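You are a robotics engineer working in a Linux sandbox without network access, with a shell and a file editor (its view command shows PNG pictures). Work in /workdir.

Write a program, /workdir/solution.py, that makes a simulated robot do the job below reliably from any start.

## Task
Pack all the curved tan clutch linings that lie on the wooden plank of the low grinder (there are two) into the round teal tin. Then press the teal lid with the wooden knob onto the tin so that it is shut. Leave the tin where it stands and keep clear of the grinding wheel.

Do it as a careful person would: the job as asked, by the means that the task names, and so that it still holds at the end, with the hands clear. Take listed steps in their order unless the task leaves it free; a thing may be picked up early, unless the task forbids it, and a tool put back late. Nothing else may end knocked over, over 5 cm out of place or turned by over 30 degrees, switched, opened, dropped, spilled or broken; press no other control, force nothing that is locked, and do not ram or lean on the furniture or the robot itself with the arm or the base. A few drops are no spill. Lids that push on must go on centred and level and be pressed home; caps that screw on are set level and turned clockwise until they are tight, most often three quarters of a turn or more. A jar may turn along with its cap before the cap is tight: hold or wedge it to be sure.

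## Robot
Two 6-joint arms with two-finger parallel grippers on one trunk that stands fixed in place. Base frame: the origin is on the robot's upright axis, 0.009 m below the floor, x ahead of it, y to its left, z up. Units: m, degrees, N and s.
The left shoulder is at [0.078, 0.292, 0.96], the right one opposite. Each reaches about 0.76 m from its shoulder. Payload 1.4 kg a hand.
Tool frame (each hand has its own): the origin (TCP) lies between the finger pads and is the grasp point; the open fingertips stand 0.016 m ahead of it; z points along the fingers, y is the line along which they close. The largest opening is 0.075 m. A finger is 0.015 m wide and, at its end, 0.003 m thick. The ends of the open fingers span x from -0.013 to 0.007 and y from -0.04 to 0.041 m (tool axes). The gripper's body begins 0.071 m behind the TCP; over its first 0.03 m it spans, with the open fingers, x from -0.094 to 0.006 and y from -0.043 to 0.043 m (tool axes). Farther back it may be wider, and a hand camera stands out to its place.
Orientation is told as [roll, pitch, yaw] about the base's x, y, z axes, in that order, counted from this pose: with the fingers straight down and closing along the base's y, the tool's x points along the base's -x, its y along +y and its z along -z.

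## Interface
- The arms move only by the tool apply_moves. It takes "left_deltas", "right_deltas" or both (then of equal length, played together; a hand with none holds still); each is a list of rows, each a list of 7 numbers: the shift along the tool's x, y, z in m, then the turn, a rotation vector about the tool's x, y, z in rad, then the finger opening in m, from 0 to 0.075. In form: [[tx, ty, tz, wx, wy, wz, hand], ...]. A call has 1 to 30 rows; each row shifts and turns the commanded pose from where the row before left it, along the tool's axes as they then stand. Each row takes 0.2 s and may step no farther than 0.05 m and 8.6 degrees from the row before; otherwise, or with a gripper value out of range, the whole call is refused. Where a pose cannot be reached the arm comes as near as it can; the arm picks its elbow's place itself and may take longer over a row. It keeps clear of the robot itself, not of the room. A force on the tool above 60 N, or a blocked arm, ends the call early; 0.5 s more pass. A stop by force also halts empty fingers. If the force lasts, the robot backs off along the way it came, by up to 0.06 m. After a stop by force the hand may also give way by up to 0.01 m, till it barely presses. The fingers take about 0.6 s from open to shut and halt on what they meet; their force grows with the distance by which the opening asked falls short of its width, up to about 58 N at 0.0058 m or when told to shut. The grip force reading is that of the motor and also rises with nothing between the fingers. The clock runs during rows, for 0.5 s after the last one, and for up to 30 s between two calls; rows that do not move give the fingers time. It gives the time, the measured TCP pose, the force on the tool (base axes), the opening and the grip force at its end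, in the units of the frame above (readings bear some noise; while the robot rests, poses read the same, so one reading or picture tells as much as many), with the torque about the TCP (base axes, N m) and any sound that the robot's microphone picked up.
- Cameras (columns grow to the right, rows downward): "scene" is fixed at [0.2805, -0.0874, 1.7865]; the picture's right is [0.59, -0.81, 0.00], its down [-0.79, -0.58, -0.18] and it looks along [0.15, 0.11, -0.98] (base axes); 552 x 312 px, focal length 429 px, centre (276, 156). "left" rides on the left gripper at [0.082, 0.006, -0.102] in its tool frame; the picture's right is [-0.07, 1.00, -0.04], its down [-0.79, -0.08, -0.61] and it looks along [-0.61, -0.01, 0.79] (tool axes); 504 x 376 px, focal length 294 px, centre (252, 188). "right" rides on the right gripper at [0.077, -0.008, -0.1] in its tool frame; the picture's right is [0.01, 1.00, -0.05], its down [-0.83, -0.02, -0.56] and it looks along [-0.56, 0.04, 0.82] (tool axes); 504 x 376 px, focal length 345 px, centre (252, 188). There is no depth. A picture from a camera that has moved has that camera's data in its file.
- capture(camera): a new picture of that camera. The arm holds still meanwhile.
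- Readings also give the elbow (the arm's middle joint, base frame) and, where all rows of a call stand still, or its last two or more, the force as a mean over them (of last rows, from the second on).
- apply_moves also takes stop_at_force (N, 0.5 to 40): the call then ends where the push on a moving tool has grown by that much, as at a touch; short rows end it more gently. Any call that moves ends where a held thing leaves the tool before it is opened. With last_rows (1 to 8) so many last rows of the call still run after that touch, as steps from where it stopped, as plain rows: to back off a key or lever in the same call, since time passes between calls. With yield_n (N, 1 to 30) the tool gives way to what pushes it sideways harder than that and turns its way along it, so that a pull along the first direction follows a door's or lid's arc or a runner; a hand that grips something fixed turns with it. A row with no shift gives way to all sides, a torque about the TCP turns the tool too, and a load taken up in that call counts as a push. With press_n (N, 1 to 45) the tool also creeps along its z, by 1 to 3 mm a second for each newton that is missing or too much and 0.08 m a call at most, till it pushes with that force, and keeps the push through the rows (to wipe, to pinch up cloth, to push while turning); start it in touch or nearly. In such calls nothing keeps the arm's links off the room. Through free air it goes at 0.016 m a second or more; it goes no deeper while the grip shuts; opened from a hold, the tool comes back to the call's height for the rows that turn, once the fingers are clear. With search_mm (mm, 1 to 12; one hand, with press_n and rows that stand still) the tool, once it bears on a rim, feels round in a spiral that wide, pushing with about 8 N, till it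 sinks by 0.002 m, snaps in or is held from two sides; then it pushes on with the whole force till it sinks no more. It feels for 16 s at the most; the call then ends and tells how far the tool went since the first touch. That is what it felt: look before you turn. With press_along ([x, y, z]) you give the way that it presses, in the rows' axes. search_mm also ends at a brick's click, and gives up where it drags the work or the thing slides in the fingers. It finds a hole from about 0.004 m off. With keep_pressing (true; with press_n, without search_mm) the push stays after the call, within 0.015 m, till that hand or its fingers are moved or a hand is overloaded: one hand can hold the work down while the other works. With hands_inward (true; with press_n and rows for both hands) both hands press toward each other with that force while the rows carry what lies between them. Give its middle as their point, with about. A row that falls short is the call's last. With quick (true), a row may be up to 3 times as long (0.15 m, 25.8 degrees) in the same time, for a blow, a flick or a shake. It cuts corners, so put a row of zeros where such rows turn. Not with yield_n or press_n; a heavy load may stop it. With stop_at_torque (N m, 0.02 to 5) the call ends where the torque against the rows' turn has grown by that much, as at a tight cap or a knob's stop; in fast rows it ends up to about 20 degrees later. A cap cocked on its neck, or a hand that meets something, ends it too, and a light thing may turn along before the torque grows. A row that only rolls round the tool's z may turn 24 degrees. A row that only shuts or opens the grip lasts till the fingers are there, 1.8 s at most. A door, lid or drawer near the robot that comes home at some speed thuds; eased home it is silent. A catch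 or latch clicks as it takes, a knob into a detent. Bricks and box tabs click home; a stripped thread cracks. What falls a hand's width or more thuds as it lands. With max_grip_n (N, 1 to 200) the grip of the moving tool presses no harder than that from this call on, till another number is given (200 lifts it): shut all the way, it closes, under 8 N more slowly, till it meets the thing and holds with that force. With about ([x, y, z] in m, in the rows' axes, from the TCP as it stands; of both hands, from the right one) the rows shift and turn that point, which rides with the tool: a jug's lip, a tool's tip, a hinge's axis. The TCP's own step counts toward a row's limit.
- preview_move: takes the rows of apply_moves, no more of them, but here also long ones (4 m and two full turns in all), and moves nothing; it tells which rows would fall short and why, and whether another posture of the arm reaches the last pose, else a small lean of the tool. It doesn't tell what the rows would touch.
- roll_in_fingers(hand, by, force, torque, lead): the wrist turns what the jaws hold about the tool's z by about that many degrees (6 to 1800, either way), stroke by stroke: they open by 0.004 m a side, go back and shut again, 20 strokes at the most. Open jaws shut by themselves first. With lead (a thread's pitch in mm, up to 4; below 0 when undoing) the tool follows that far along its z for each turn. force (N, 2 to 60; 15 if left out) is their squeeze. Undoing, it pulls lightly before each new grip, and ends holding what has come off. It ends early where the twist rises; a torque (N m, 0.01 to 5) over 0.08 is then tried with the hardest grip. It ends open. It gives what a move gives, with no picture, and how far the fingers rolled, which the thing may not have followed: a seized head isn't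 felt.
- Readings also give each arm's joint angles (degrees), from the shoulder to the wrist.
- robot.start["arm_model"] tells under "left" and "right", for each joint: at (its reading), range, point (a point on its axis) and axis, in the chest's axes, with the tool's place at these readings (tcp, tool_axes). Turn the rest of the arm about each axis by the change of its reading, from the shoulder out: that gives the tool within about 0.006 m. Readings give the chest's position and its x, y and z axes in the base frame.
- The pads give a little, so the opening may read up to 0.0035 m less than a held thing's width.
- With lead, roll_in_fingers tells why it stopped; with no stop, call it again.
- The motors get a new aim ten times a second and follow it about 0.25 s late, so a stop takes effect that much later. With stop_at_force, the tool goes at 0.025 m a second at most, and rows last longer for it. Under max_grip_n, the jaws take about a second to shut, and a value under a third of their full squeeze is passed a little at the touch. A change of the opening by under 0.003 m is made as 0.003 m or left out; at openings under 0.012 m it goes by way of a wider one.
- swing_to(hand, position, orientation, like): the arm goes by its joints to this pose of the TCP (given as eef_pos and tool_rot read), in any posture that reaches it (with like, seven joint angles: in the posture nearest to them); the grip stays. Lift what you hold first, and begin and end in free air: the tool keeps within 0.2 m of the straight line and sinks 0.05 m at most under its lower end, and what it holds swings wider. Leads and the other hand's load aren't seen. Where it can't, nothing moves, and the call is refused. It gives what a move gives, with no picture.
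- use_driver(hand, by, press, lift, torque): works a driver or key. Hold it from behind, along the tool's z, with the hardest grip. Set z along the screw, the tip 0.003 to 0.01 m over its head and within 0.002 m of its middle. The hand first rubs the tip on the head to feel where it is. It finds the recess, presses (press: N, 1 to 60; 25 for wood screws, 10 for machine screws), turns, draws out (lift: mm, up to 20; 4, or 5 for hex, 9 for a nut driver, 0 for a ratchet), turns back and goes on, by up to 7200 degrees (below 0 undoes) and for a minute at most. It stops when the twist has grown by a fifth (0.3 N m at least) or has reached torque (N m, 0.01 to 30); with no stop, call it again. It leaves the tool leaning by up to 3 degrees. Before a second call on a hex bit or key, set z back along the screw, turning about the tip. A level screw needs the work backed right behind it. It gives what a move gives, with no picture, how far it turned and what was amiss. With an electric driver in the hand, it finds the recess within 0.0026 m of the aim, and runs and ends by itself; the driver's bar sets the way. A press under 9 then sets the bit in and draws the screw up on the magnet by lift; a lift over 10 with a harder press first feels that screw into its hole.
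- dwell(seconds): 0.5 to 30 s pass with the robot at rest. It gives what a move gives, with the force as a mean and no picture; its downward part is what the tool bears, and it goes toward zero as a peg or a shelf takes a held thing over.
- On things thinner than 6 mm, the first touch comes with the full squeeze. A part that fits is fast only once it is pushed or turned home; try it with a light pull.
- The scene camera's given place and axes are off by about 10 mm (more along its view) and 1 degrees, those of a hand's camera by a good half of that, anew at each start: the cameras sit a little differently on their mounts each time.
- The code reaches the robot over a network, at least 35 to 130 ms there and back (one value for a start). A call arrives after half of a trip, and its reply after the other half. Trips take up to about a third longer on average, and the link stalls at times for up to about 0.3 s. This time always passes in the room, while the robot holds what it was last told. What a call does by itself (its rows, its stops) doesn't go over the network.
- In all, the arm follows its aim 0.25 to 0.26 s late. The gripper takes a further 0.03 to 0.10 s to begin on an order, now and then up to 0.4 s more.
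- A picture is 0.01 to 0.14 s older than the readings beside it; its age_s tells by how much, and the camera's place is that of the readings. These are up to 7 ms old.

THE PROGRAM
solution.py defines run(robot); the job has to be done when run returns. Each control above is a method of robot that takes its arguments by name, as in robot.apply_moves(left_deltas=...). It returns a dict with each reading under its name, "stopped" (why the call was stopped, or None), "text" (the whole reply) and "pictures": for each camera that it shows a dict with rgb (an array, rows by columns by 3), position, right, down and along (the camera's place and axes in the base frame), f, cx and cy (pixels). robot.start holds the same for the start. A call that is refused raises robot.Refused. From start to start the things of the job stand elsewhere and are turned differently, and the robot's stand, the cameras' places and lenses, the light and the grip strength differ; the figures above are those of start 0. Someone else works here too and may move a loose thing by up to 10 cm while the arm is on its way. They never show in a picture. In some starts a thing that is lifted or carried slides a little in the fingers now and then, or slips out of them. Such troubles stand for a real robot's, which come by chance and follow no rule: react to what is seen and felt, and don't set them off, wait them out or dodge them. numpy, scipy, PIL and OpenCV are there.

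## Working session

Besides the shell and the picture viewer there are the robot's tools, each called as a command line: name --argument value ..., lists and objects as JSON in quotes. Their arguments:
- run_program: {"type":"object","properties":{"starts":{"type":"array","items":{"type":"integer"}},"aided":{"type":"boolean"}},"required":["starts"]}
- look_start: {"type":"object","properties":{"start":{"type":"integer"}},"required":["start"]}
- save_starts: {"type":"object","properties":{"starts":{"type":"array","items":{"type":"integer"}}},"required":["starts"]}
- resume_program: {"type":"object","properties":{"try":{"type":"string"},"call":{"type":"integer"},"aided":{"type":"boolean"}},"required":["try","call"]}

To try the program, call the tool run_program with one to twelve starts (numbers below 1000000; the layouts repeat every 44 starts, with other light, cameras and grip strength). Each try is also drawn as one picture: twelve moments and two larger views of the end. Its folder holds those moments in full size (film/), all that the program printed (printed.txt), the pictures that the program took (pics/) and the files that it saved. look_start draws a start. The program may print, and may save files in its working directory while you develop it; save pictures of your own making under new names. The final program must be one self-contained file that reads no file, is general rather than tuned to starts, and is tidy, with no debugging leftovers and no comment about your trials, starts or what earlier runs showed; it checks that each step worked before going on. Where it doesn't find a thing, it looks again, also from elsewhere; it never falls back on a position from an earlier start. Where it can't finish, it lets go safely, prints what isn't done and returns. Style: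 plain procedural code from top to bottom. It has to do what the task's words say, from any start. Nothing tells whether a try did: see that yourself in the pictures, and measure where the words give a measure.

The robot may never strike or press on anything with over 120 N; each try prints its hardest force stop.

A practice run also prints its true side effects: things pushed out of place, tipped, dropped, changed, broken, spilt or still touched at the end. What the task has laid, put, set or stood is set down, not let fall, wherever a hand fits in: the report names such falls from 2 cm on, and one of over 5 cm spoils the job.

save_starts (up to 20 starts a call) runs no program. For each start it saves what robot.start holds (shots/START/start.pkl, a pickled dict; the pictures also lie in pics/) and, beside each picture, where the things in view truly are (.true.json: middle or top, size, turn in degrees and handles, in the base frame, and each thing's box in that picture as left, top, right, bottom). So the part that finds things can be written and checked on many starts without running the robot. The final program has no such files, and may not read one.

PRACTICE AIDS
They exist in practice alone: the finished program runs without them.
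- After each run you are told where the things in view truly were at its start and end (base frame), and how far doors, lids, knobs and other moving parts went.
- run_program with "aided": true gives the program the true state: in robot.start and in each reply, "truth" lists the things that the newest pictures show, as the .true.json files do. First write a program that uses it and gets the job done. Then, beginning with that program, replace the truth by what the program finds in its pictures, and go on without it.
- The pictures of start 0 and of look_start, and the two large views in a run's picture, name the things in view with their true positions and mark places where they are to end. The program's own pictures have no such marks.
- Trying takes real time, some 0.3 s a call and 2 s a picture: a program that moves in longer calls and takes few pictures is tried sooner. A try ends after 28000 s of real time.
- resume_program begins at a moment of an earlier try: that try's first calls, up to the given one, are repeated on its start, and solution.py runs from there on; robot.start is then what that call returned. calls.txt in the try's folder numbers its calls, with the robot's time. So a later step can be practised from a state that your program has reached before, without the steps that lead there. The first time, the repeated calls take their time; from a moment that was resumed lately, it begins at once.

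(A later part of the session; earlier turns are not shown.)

View /workdir/view/a.jpg

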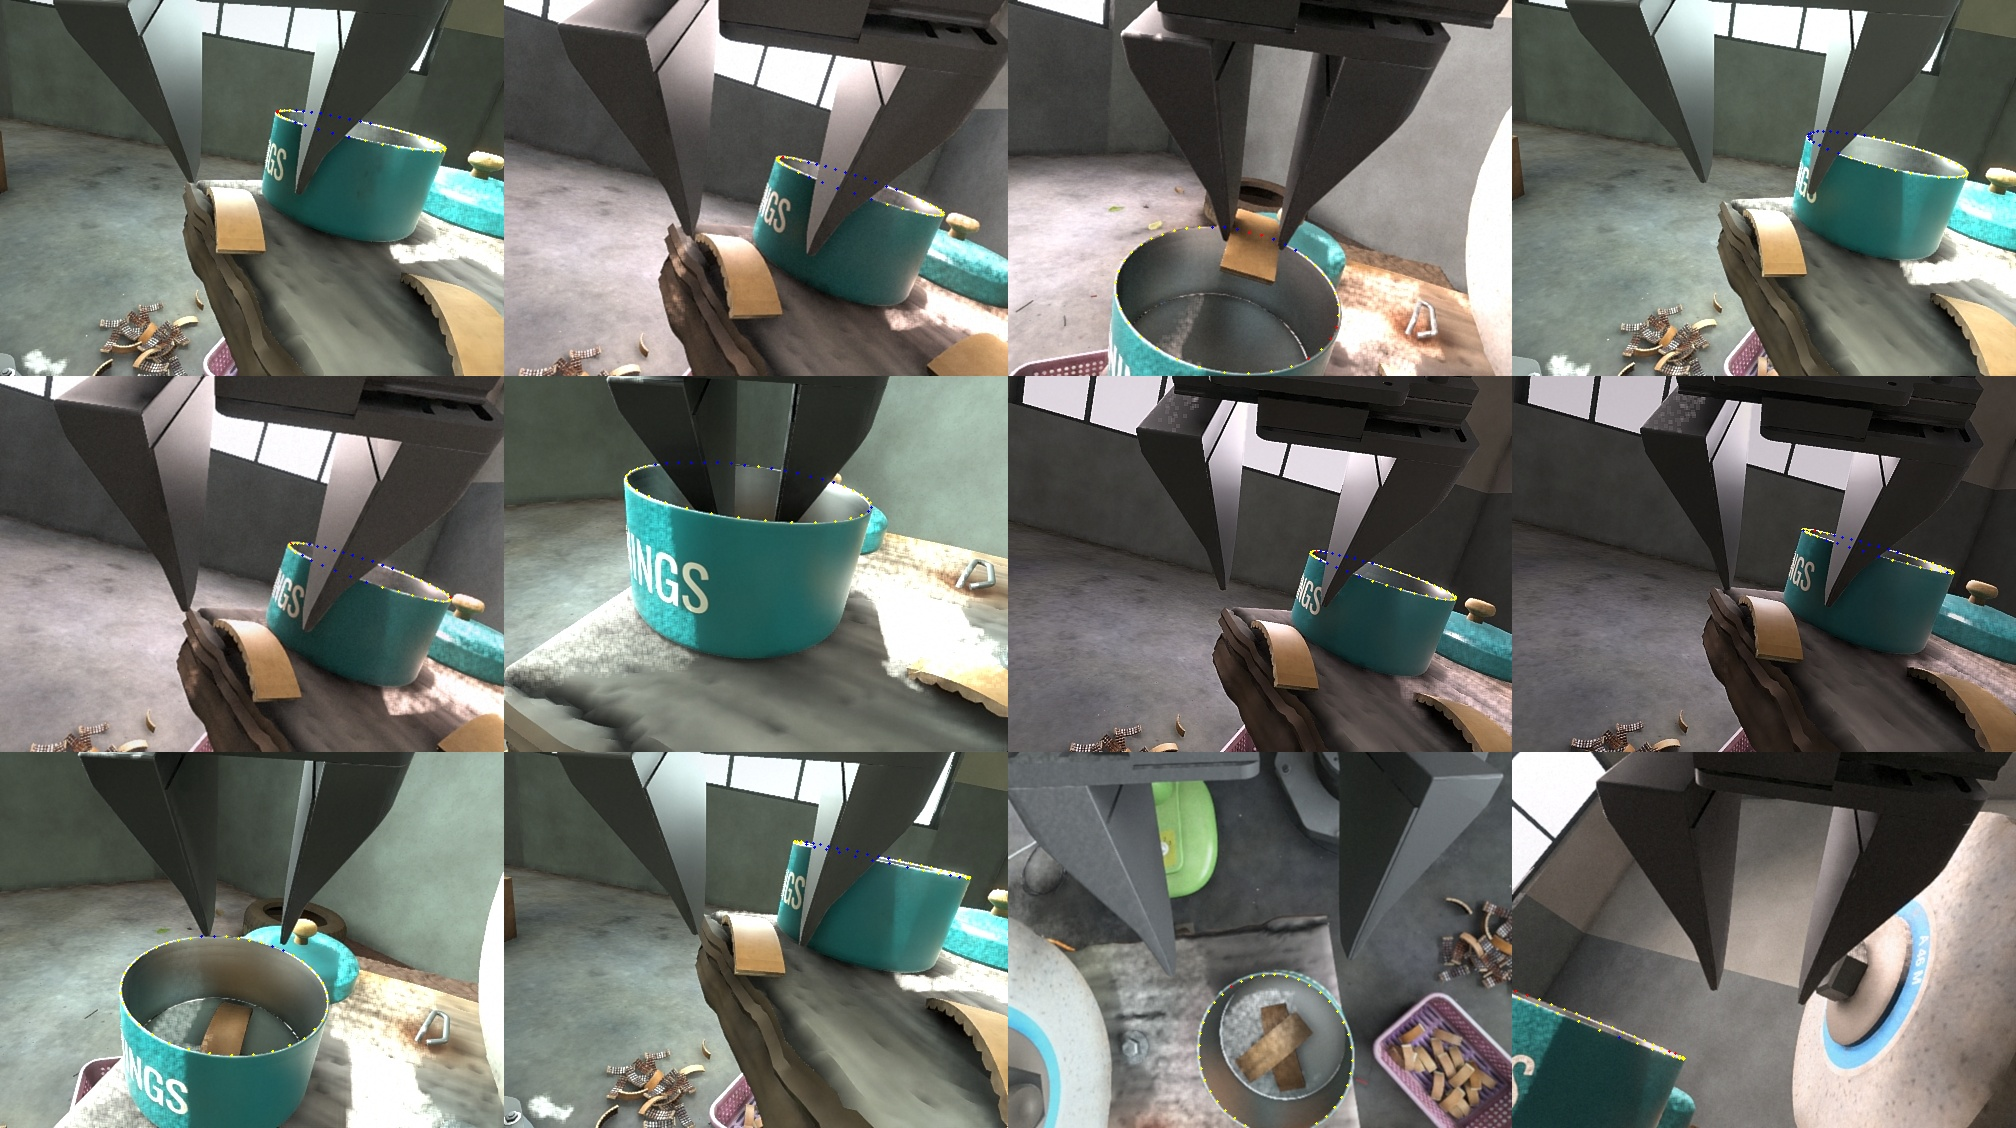

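```bash
cd /workdir && cat mk.sh && wc -l src/* && cat src/p1.py
```

```text
#!/bin/bash
cd /workdir; cat src/p*.py "$@" src/devtail.py > solution.py
   39 src/devtail.py
  287 src/p1.py
  214 src/p2.py
  379 src/p3.py
  215 src/p4.py
  159 src/p5.py
   23 src/p9.py
 1316 total
"""Pack the two clutch linings into the teal tin and press its lid on.

The arms' readings are some degrees off, so every hand picture is matched against the outlines
of the tin, the lid and the blue ring on the grinding wheel. A Kalman filter turns these matches
into the things' places and the arms' joint errors. Every pose and path is planned against a
solid model of the grinder, the tin, the lid and the other arm. Lengths are in m, angles in rad.
"""
from contextlib import suppress
from types import SimpleNamespace as Record

import cv2
import numpy as np
from numpy.linalg import inv, norm
from scipy.ndimage import uniform_filter1d
from scipy.spatial.distance import cdist
from scipy.spatial.transform import Rotation

X, Y, UP = np.eye(3)
RANDOM = np.random.default_rng(0)
NO_LOAD = np.zeros((0, 4))
ROUGH_HAND = np.array([[-0.02, 0, -0.04, 0.07], [0, 0, -0.13, 0.11]])  # two balls round a whole hand
JOINTS = [0, 1, 3, 4, 5, 6]
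OPEN = 0.075
TRUNK_RADIUS = 0.17

TIN_RADIUS, TIN_HEIGHT = 0.0477, 0.05
LID_RADIUS, LID_HEIGHT, KNOB_HEIGHT = 0.0501, 0.044, 0.039
LID_HOME = -0.014  # height of the shut lid's lower edge over the tin's rim
LID_WEIGHT = 0.9  # N
LID_STROKE = [(0.013, 0.006, 0.1), (0.004, 0.006, 0.1), (-0.001, 0.006, 0.1), (-0.003, 0.002, 0.1), (-0.005, -0.003, 0.09),
              (-0.008, -0.002, 0.04), (-0.011, -0.001, 0)]  # height, distance short of the tin's axis, and tilt
LID_PROFILE = np.array([[50.1, 0.5], [50.1, 15.5], [49.3, 17.3], [46.5, 20], [43, 21.2], [35, 22.3],
                        [22, 23.4], [8, 24]]) / 1000  # radius and height, from skirt to knob
LINING_RADIUS, LINING_HALF_ARC, LINING_WIDTH, LINING_HEIGHT = 0.054, 0.61, 0.02, 0.013
HUB = np.array([0, 0, 0.125])  # grinder frame: origin on the plank under the wheel, x to the motor
GRINDER_PARTS = [(0.1, -0.013, 0.013), (0.04, -0.02, 0), (0.018, -0.04, 0), (0.01, -0.048, 0),
                 (0.1, 0.06, 0.45)]  # radius and extent along the shaft: wheel, flange, nut, shaft, motor
PLANK_LOW, PLANK_HIGH = np.array([-0.195, -0.09, -0.05]), np.array([0.6, 0.17, 0])
MARGINS = {"grinder": (0.004, 0.012), "tin": (-0.004, 0.005), "lid": (-0.004, 0.005),
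           "lining": (-0.003, 0.004)}  # the gaps that count as none and as ample
FRICTION = np.radians([0.2, 0.75, 0.5, 0.45, 0.37, 0.33])  # how far each joint trails its command
DEAD_BAND = np.array([1.2, 2, 2, 4, 3, 5]) / 1000  # joint moves too small to be worth a change of lead
STIFFNESS = np.array([80, 80, 80, 11, 10, 10])  # N m for each rad by which a command leads its joint
FINGER_OUTLINE = np.array([[6, 55.5, -36], [6, 45.4, -11.3], [6, 40.7, 16], [6, 38.2, 16],
                           [-7.2, 38.2, 16.7], [-44.1, 38.2, -35.5]]) / 1000  # open, tool frame


class Stuck(Exception):
    """The job cannot be carried on."""


# ---------------------------------------------------------------- geometry

def unit(v):
    return v / (norm(v, axis=-1, keepdims=True) + 1e-12)


def along(amounts, axis):
    return np.multiply.outer(amounts, axis)


def xyz(x, y, z):
    return np.stack(np.broadcast_arrays(x, y, z), -1)


def polar(radius, angle, height):
    return xyz(radius * np.cos(angle), radius * np.sin(angle), height)


def frame(shift=(0, 0, 0), turn=(0, 0, 0)):
    """One or many 4x4 poses from shifts and rotation vectors."""
    shift, turn = np.broadcast_arrays(shift, turn)
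    pose = np.tile(np.eye(4), (shift.size // 3, 1, 1))
    pose[:, :3, :3] = Rotation.from_rotvec(turn.astype(float).reshape(-1, 3)).as_matrix()
    pose[:, :3, 3] = shift.reshape(-1, 3)
    return pose.reshape(shift.shape[:-1] + (4, 4))


def carry(pose, points):
    return points @ np.swapaxes(pose[..., :3, :3], -1, -2) + pose[..., None, :3, 3]


def turn_of(pose):
    return Rotation.from_matrix(pose[..., :3, :3]).as_rotvec()


def steps_between(poses):
    """Shifts and rotation vectors from each pose to the next."""
    steps = inv(poses[:-1]) @ poses[1:]
    return steps[:, :3, 3], turn_of(steps)


def subdivide(corners, counts):
    parts = [np.linspace(a, b, n, endpoint=False) for a, b, n in zip(corners, corners[1:], counts)]
    return np.vstack(parts + [corners[-1]])


def slopes(function, x):
    return (function(x + 1e-5 * np.eye(len(x))) - function(x)).T / 1e-5


def scatter(count, low, high):
    return RANDOM.uniform(low, high, (count, len(low)))


def search(score, candidates, spread, rounds=7):
    """Climb from the best candidates by ever smaller random steps. Gives the winner and its score."""
    for step in range(rounds + 1):
        batches = np.array_split(candidates, 1 + len(candidates) // 500)
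        scores = np.concatenate([score(batch) for batch in batches])
        best = candidates[np.argsort(-scores)[:max(3, 24 >> step)]]
        children = np.repeat(best, 240 // len(best), 0)
        candidates = np.vstack([best, children + RANDOM.normal(size=children.shape) * spread * 0.65 ** step])
    return best[0], scores.max()


# ---------------------------------------------------------------- arms

def read_pose(reply, hand):
    pose = frame(reply[hand + "_eef_pos"])
    turn = Rotation.from_euler("xyz", reply[hand + "_tool_rot"], degrees=True)
    pose[:3, :3] = turn.as_matrix() @ np.diag([-1, 1, -1])
    return pose


def read_camera(picture):
    axes = np.column_stack([picture["right"], picture["down"], picture["along"]])
    return frame(picture["position"], turn_of(axes))


def links(arm, q):
    """How each link is displaced from the model's posture at the joint angles q."""
    poses = [np.eye(4)]
    for i, (point, axis) in enumerate(zip(arm.point, arm.axis)):
        poses.append(poses[-1] @ frame(point, along(q[..., i] - arm.at[i], axis)) @ frame(-point))
    return poses[1:]


def forward(arm, q):
    return links(arm, q)[-1] @ arm.tool


def inverse(arm, pose):
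    """Joint angles for tool poses, and the length of reach that is left over."""
    x, y, z = pose[..., :3, 0], pose[..., :3, 1], pose[..., :3, 2]
    wrist = pose[..., :3, 3] + pose[..., :3, :3] @ arm.wrist - arm.point[0]
    heading = np.arctan2(wrist[..., 1], wrist[..., 0])
    out, side = polar(1, heading, 0), polar(1, heading + np.pi / 2, 0)
    lean = np.arcsin(np.clip((z * side).sum(-1), -1, 1))
    pitch = np.arctan2(z[..., 2], (z * out).sum(-1))
    hinge = np.cross(polar(np.cos(pitch), heading, np.sin(pitch)), side)
    roll = np.arctan2((y * hinge).sum(-1), -(x * hinge).sum(-1))
    upper, fore, last = arm.lengths
    shoulder = arm.point[1] - arm.point[0]
    ahead = norm(wrist[..., :2], axis=-1) - norm(shoulder[:2]) - last * np.cos(pitch)
    above = wrist[..., 2] - shoulder[2] - last * np.sin(pitch)
    span = np.hypot(ahead, above)
    bend = np.arccos(np.clip((span ** 2 - upper ** 2 - fore ** 2) / (2 * upper * fore), -1, 1))
    lift = np.arctan2(above, ahead) + np.arctan2(fore * np.sin(bend), upper + fore * np.cos(bend))
    angles = np.stack([heading, lift, bend, pitch - lift + bend, lean, roll], -1)
    return angles * arm.sign + arm.zero, upper + fore - span


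def lead_for(arm, force):
    """By how much the joints' commands must lead for the hand to exert this upward force."""
    return force * slopes(lambda q: forward(arm, q)[..., 2, 3], arm.q) / STIFFNESS


def read_arm(start, hand):
    model = {key: np.array(value, float) for key, value in start["arm_model"][hand].items()}
    chest = np.array(start["chest position"])
    point = model["point"][JOINTS] + chest
    tool = frame(model["tcp"] + chest, turn_of(model["tool_axes"].T))
    wrist = point[5] + tool[:3, 2] * ((point[4] - point[5]) @ tool[:3, 2])
    arm = Record(hand=hand, point=point, axis=unit(model["axis"][JOINTS]), tool=tool, sign=1, zero=0,
                 at=np.radians(model["at"][JOINTS]), limits=np.radians(model["range"][JOINTS]).T,
                 wrist=carry(inv(tool), wrist)[0],
                 lengths=norm(np.diff([*point[1:4], wrist], axis=0), axis=1),
                 width=start[hand + "_width"], grip=OPEN,
                 load=NO_LOAD, lift=0, source=None, postures=[], slots=[], doubt=0.03, grey=(0.02, 0.08),
                 lead=np.array([-FRICTION, FRICTION]), rising=np.zeros(6, int))
    angles = inverse(arm, forward(arm, np.array([arm.at, arm.at + 0.05])))[0]
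    arm.sign = np.sign(angles[1] - angles[0])
    arm.zero = arm.at - arm.sign * angles[0]
    arm.q = arm.aim = inverse(arm, read_pose(start, hand))[0]
    picture = start["pictures"][hand]
    arm.mount = inv(read_pose(start, hand)) @ read_camera(picture)
    arm.field = np.array([picture["cx"], picture["cy"]]) / picture["f"]
    return arm


def hand_balls(arm, width):
    """Balls (x, y, z, radius) in the tool frame that stand for the gripper and its camera."""
    balls = []
    levels = [-0.064, -0.053, -0.04, -0.025, -0.011, 0.016]
    for z in np.r_[np.linspace(0.015, -0.04, 11), -0.047, -0.054, -0.063]:
        back = np.interp(z, levels, [-0.093, -0.093, -0.059, -0.039, -0.027, -0.007])
        thick = np.interp(z, levels, [0.025, 0.023, 0.018, 0.012, 0.006, 0.002])
        outer = [(x, thick) for x in np.linspace(back, 0.005, 2 + int(-back / 0.016))]
        for x, y in outer + [(back, 0.001), (0.005, 0.001)]:
            balls += [[x, side * (width / 2 + y), z, 0.001] for side in (-1, 1)]
    balls += [[x, y, -0.078, 0.009] for x in np.linspace(-0.086, -0.002, 5) for y in np.linspace(-0.035, 0.035, 5)]
    balls += [[-0.044, 0, z, 0.031] for z in np.linspace(-0.105, -0.18, 4)] + [[-0.084, 0, -0.097, 0.014]]
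    camera = arm.mount[:3, 3] - 0.014 * arm.mount[:3, 2]
    balls += [[*point, 0.007] for point in np.linspace([-0.01, 0, -0.118], camera, 6, endpoint=False)]
    return np.array(balls + [[*camera, 0.021]])


def body(arm, q, balls):
    """Centres and radii of the forearm's balls and of the given ones that ride on the tool."""
    poses = links(arm, q)
    wrist = carry(arm.tool, arm.wrist)[0]
    motor = unit(arm.point[4] - wrist)
    housing = np.array([wrist + 0.045 * motor, wrist + 0.07 * motor, (arm.point[3] + wrist) / 2 + 0.02 * motor])
    centres = [carry(poses[2], np.linspace(arm.point[2], arm.point[3], 6)), carry(poses[3], housing),
               carry(poses[5] @ arm.tool, balls[:, :3])]
    return np.concatenate(centres, -2), np.r_[[0.046] * 6, [0.04] * 3, balls[:, 3]]


# ---------------------------------------------------------------- what is known

def add_unknowns(w, blend, shift, spread):
    """Add six numbers to the filter: a blend of earlier ones plus an uncertain shift."""
    size = len(w.x)
    grow = np.vstack([np.eye(size), blend])
    w.x, w.cov = grow @ w.x, grow @ w.cov @ grow.T
    slot = np.arange(size, size + 6)
    w.x[slot] += shift
    w.cov[slot, slot] += np.square(spread)
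    return slot


def error_blend(w, arm, q):
    """Joint errors at a posture as a blend of those at pictured postures, and how far they may differ."""
    postures = np.array(arm.postures + [q])
    apart = cdist(postures, postures)
    kinship = 0.045 ** 2 + 0.012 ** 2 * np.exp(-apart / 1.5) + 0.0005 ** 2 * np.eye(len(apart))
    weights = np.linalg.solve(kinship[:-1, :-1], kinship[:-1, -1])
    blend = np.zeros((6, len(w.x)))
    for slot, weight in zip(arm.slots, weights):
        blend[range(6), slot] = weight
    return blend, np.sqrt(kinship[-1, -1] - weights @ kinship[:-1, -1])


def note_posture(w, arm):
    if not arm.postures or norm(arm.q - arm.postures[-1]) > 0.001:
        blend, spread = error_blend(w, arm, arm.q)
        arm.slots.append(add_unknowns(w, blend, 0, spread))
        arm.postures.append(arm.q)


def joint_error(w, arm, q):
    return error_blend(w, arm, q)[0] @ w.x


def true_joints(w, arm):
    return arm.q + joint_error(w, arm, arm.q)


def tool_pose(w, arm):
    return forward(arm, true_joints(w, arm))


def camera_pose(view, x):
    return forward(view.arm, view.q + x[..., view.slot]) @ view.arm.mount


def thing_pose(w, name, x=None):
    x = w.x if x is None else x
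    thing = w.things[name]
    pose = frame(x[..., thing.slot[:3]], x[..., thing.slot[3:]])
    if thing.holder:
        arm = thing.holder
        return forward(arm, arm.q + x @ error_blend(w, arm, arm.q)[0].T) @ thing.anchor @ pose
    return pose


def place_of(w, name):
    return thing_pose(w, name)[:3, 3]


def loosen(w, name, across, upward=0.0, tilt=0.0):
    """Allow for a thing having moved."""
    slot = w.things[name].slot
    w.cov[slot, slot] += np.square([across, across, upward, tilt, tilt, 0])
```

```bash
cd /workdir && cat src/p2.py
```

```text
# ---------------------------------------------------------------- pictures

def read_view(picture):
    rgb = cv2.GaussianBlur(np.float32(picture["rgb"]), (0, 0), 0.7)
    cyan = (rgb[..., 1] + rgb[..., 2]) / 2
    cool = cyan - rgb[..., 0]
    sharp = cv2.GaussianBlur(norm(np.dstack(np.gradient(rgb, axis=(0, 1))), axis=-1), (0, 0), 1.2)
    return Record(rgb=rgb, cool=cool, sharp=sharp, teal=np.clip((cool / (cyan + 15) - 0.08) / 0.3, 0, 1),
                  f=picture["f"], centre=np.array([picture["cx"], picture["cy"]]) - 0.5)


def project(view, points):
    return view.centre + view.f * points[..., :2] / np.maximum(points[..., 2:], 1e-3)


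def sample(image, pixels, outside=np.nan):
    grid = np.float32(pixels.reshape(-1, pixels.shape[-2], 2))
    values = cv2.remap(image, grid, None, cv2.INTER_LINEAR, borderValue=[outside] * 3)
    return values.reshape(pixels.shape[:-1] + image.shape[2:])


def edge_points(lines, eye):
    """Middles of the lines' pieces, and the directions that lead out of the shape as the eye sees it."""
    points = np.concatenate([(line[..., 1:, :] + line[..., :-1, :]) / 2 for line in lines], -2)
    steps = np.concatenate([np.diff(line, axis=-2) for line in lines], -2)
    return points, unit(np.cross(steps, eye[..., None, :] - points))


def outline(name, seen):
    """Border of a thing's teal or blue part, or the tin's rim, given its pose in the camera's frame."""
    eye, angle = inv(seen)[..., :3, 3], np.linspace(0, 2 * np.pi, 41)
    if name == "grinder":
        return edge_points([HUB + xyz(-0.0127, 0.051 * np.sin(angle), 0.051 * np.cos(angle))], eye)
    if name == "rim":
        return edge_points([polar(TIN_RADIUS - 0.0004, angle, TIN_HEIGHT)], eye)
    radius = TIN_RADIUS if name == "tin" else LID_RADIUS
    away = np.maximum(norm(eye[..., :2], axis=-1, keepdims=True), 1e-3)
    facing = np.arctan2(eye[..., 1:2], eye[..., :1])
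    half = np.arccos(np.minimum(radius / away, 1))
    near = facing + half * np.linspace(-1, 1, 25)
    wall = np.linspace(0.002, TIN_HEIGHT, 9) if name == "tin" else np.linspace(*LID_PROFILE[:2, 1], 4)
    lines = [polar(radius, near, wall[0]), polar(radius, facing + half, wall), polar(radius, facing - half, wall[::-1])]
    if name == "tin":
        return edge_points(lines + [polar(radius, near[..., ::-1], TIN_HEIGHT)], eye)
    far = np.pi - (np.pi - half) * np.cos(np.linspace(0.05, np.pi - 0.05, 37))
    drop = np.maximum(eye[..., 2:, None], 0.03) - LID_PROFILE[1:, 1]
    crest = LID_PROFILE[1 + np.argmax((LID_PROFILE[1:, 0] - (away * np.cos(far))[..., None]) / drop, -1)]
    return edge_points(lines + [polar(crest[..., 0], facing + far, crest[..., 1])], eye)


def outline_score(view, name, seen):
    """Up to 1: how much more teal there is just inside the outline than outside, or how sharp the rim is."""
    points, outward = outline(name, seen)
    def probe(image, gap):
        return sample(image, project(view, carry(seen, points + outward * gap)))
    if name == "rim":
        return np.nan_to_num(np.tanh(probe(view.sharp, 0) / 20)).mean(-1)
    return np.nan_to_num(sum(probe(view.teal, -gap) - probe(view.teal, gap) for gap in (0.0015, 0.005))).mean(-1) / 2


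def cover(w, view, skip=None):
    """For each pixel, the distance beyond which an arm or a known thing blocks the sight."""
    to_camera = inv(camera_pose(view, w.x))
    depth = np.full(view.teal.shape, 9, np.float32)
    for arm, q, slot, width in view.arms:
        centres, radii = body(arm, q + w.x[slot], hand_balls(arm, width))
        centres = carry(to_camera, centres)
        for centre, radius, pixel in zip(centres, radii, project(view, centres)):
            if centre[2] > radius + 0.025:
                size = int(view.f * (radius + 0.005) / centre[2])
                cv2.circle(depth, np.int32(pixel).tolist(), size, float(norm(centre) - radius), -1)
    angle = np.linspace(0, 2 * np.pi, 32)[:, None]
    hulls = {"tin": polar(TIN_RADIUS + 0.002, angle, [0, TIN_HEIGHT + 0.001]),
             "lid": polar(np.array([0.052, 0.052, 0.025]), angle, [-0.001, 0.019, 0.025]),
             "grinder": HUB + xyz([-0.013, 0.013], 0.102 * np.sin(angle), 0.102 * np.cos(angle))}
    for name in w.things:
        points = carry(to_camera @ thing_pose(w, name), hulls[name].reshape(-1, 3))
        ahead = points[points[:, 2] > 0.01]
        if name != skip and len(ahead) > 2:
            hull = cv2.convexHull(np.int32(project(view, ahead).round()))
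            layer = cv2.fillConvexPoly(np.full_like(depth, 9), hull, float(norm(points.mean(0))))
            depth = np.minimum(depth, layer)
    return depth


def in_sight(view, depth, points):
    return sample(depth, project(view, points), 0) > norm(points, axis=-1)


def find_edges(view, name, pixels, normals, reach):
    """Pixels to go along each normal to the outline's edge, and whether there is one."""
    steps = np.arange(-reach, reach + 0.1, 0.2)
    def profile(image, shift):
        return sample(image, pixels[:, None] + normals[:, None] * (steps + shift)[:, None])
    border = np.nan_to_num(profile(view.teal, -2.5) - profile(view.teal, 2.5)) > 0.3
    fall = (profile(view.cool, -1) - profile(view.cool, 1)) * border
    edge = np.nan_to_num(profile(view.sharp, 0) if name == "rim" else fall)
    best = edge.argmax(1)
    return steps[best], (edge.max(1) > 3) & (best > 0) & (best < len(steps) - 1)


def gain(cov, slope, variance):
    return np.linalg.solve(slope @ cov @ slope.T + np.eye(len(slope)) * variance, slope @ cov).T


def together(w, x):
    """Whether the lid and the tin are so near that one must lie on the other."""
    return {"lid", "tin"} <= set(w.things) and norm((thing_pose(w, "lid", x) - thing_pose(w, "tin", x))[:3, 3]) < 0.085


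def track(w, view, name, moved=0.0):
    """Look for an outline near where it is expected. If it is there, learn from it."""
    thing = "tin" if name == "rim" else name
    def seen(x):
        return inv(camera_pose(view, x)) @ thing_pose(w, thing, x)
    def deviation(x):
        step = inv(expected) @ seen(x)
        return np.concatenate([step[..., :3, 3], turn_of(step)], -1)
    def score(c):
        return (outline_score(view, name, expected @ frame(c[:, :3], c[:, 3:]))
                - 0.01 * norm(c / np.sqrt(np.diag(doubt) + 1e-8), axis=1))
    cov, across = w.cov.copy(), w.things[thing].slot[:2]
    cov[across, across] += moved ** 2
    expected, depth = seen(w.x), cover(w, view, thing)
    slope = slopes(deviation, w.x)
    doubt = slope @ cov @ slope.T
    unsure = np.trace(doubt[:3, :3]) > 0.04 ** 2 or name == "rim"
    least_shown = 0.5 if unsure else 0.25
    if in_sight(view, depth, carry(expected, outline(name, expected)[0])).mean() < least_shown:
        return False
    options = RANDOM.multivariate_normal(np.zeros(6), 2 * doubt, 6000 if moved else 1000)
    best = search(score, options, np.minimum(np.diag(doubt) ** 0.5, [0.004] * 3 + [0.04] * 3), 5)[0]
    x = w.x + gain(cov, slope, np.square([0.001] * 3 + [0.02] * 3)) @ best
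    for reach in (8, 5, 3, 3):
        points, outward = outline(name, seen(x))
        pixels = project(view, carry(seen(x), points))
        normals = unit(project(view, carry(seen(x), points + 1e-4 * outward)) - pixels)
        gaps, found = find_edges(view, name, pixels, normals, reach)
        merged = sample(view.teal, pixels + 3 * normals, 0) > 0.6
        visible = in_sight(view, depth, carry(seen(x), points)) & (found | ~merged)
        use = visible & found
        if use.sum() < 14 or visible.mean() < least_shown:
            return False
        slope = slopes(lambda x: (project(view, carry(seen(x), points[use])) * normals[use]).sum(-1), x)
        surprise, misses = gaps[use] + slope @ (x - w.x), gaps[use]
        for _ in range(5):
            weight = gain(cov, slope, 1.5 ** 2 * (1 + (3 * misses / reach) ** 2) ** 2)
            misses = surprise - slope @ weight @ surprise
        x = w.x + weight @ surprise
    share = np.where(abs(misses) < 1.2, 1, -0.5).sum() / visible.sum()
    debug_track(**locals())  # DEV
    if share < (0.48 if unsure else 0.33) or moved and together(w, x) and not together(w, w.x):
        return False
    cov -= weight @ slope @ cov
    w.x, w.cov = x, (cov + cov.T) / 2
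    return True


def discover(w, view, name):
    """Search for a thing whose place is unknown. The tin and the grinder stand level with the others."""
    beside = "tin" if "tin" in w.things else "lid"
    to_camera, near = inv(camera_pose(view, w.x)), place_of(w, beside) + (0.03 if name == "lid" else 0) * UP
    extent = np.array({"lid": [0.2, 0.2, 0.035, 0.5, 0.5, 0], "tin": [0.28, 0.28, 0.02, 0, 0, 0],
                       "grinder": [0.28, 0.28, 0.02, 0, 0, np.pi]}[name])
    def score(c):
        seen = to_camera @ frame(near + c[:, :3], c[:, 3:])
        facing = (seen[:, :3, 0] * seen[:, :3, 3]).sum(1) > 0.05 if name == "grinder" else 1
        return outline_score(view, name, seen) * facing
    best, quality = search(score, scatter(40000, -extent, extent), extent * [0.03, 0.03, 0.3, 0.3, 0.3, 0.08], 9)
    if quality < 0.3:
        return False
    blend, spread = np.zeros((6, len(w.x))), extent * [0.1, 0.1, 0.6, 0.3, 0.3, 0.1]
    best[:3] += near
    if name != "lid":
        blend[2, w.things[beside].slot[2]], best[2], spread[2] = 1, 0, 3e-4
    w.things[name] = Record(slot=add_unknowns(w, blend, best, spread), holder=None)
    if not track(w, view, name):
        del w.things[name]
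    return name in w.things


def find_lid(picture):
    """The lid's rough place from the scene camera, or None."""
    view, camera = read_view(picture), read_camera(picture)
    rows, columns = np.nonzero(cv2.blur(view.teal, (13, 13)) > 0.3)
    if not len(rows):
        return None
    pick = RANDOM.integers(len(rows), size=20000)
    def place(c):
        rays = xyz(*((c[..., :2] - view.centre) / view.f).T, 1) @ camera[:3, :3].T
        return camera[:3, 3] + rays * (c[..., 2:] - camera[2, 3]) / rays[..., 2:]
    def score(c):
        return outline_score(view, "lid", inv(camera) @ frame(place(c))) * (norm(place(c)[:, :2], axis=1) < 0.85)
    candidates = xyz(columns[pick], rows[pick], RANDOM.uniform(0.4, 0.7, len(pick)))
    best, quality = search(score, candidates, [1.5, 1.5, 0.02])
    return place(best) if quality > 0.3 else None


def calibrate_mount(arm, views):
    """Shift the hand's camera on its mount until the open fingers' outline fits all the pictures."""
    finger = subdivide(FINGER_OUTLINE, [10, 10, 2, 4, 14])
    points, outward = edge_points([finger, (finger * [1, -1, 1])[::-1]], arm.mount[:3, 3])
    def score(shifts):
        seen = inv(frame(shifts) @ arm.mount)
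        inner, outer = (project(views[0], carry(seen, points + outward * side)) for side in (-gap, gap))
        steps = [norm(sample(view.rgb, inner, 0) - sample(view.rgb, outer, 0), axis=-1) for view in views]
        return np.log1p(np.array(steps) / 6).mean((0, 2))
    gap = 0.001
    shift = search(score, RANDOM.normal(size=(5000, 3)) * [0.005, 0.005, 0.009] @ arm.mount[:3, :3].T, 0.0015)[0]
    gap = 0.0004
    shift = search(score, shift + RANDOM.normal(size=(300, 3)) * 0.001, 0.0005)[0]
    arm.mount = frame(shift) @ arm.mount
```

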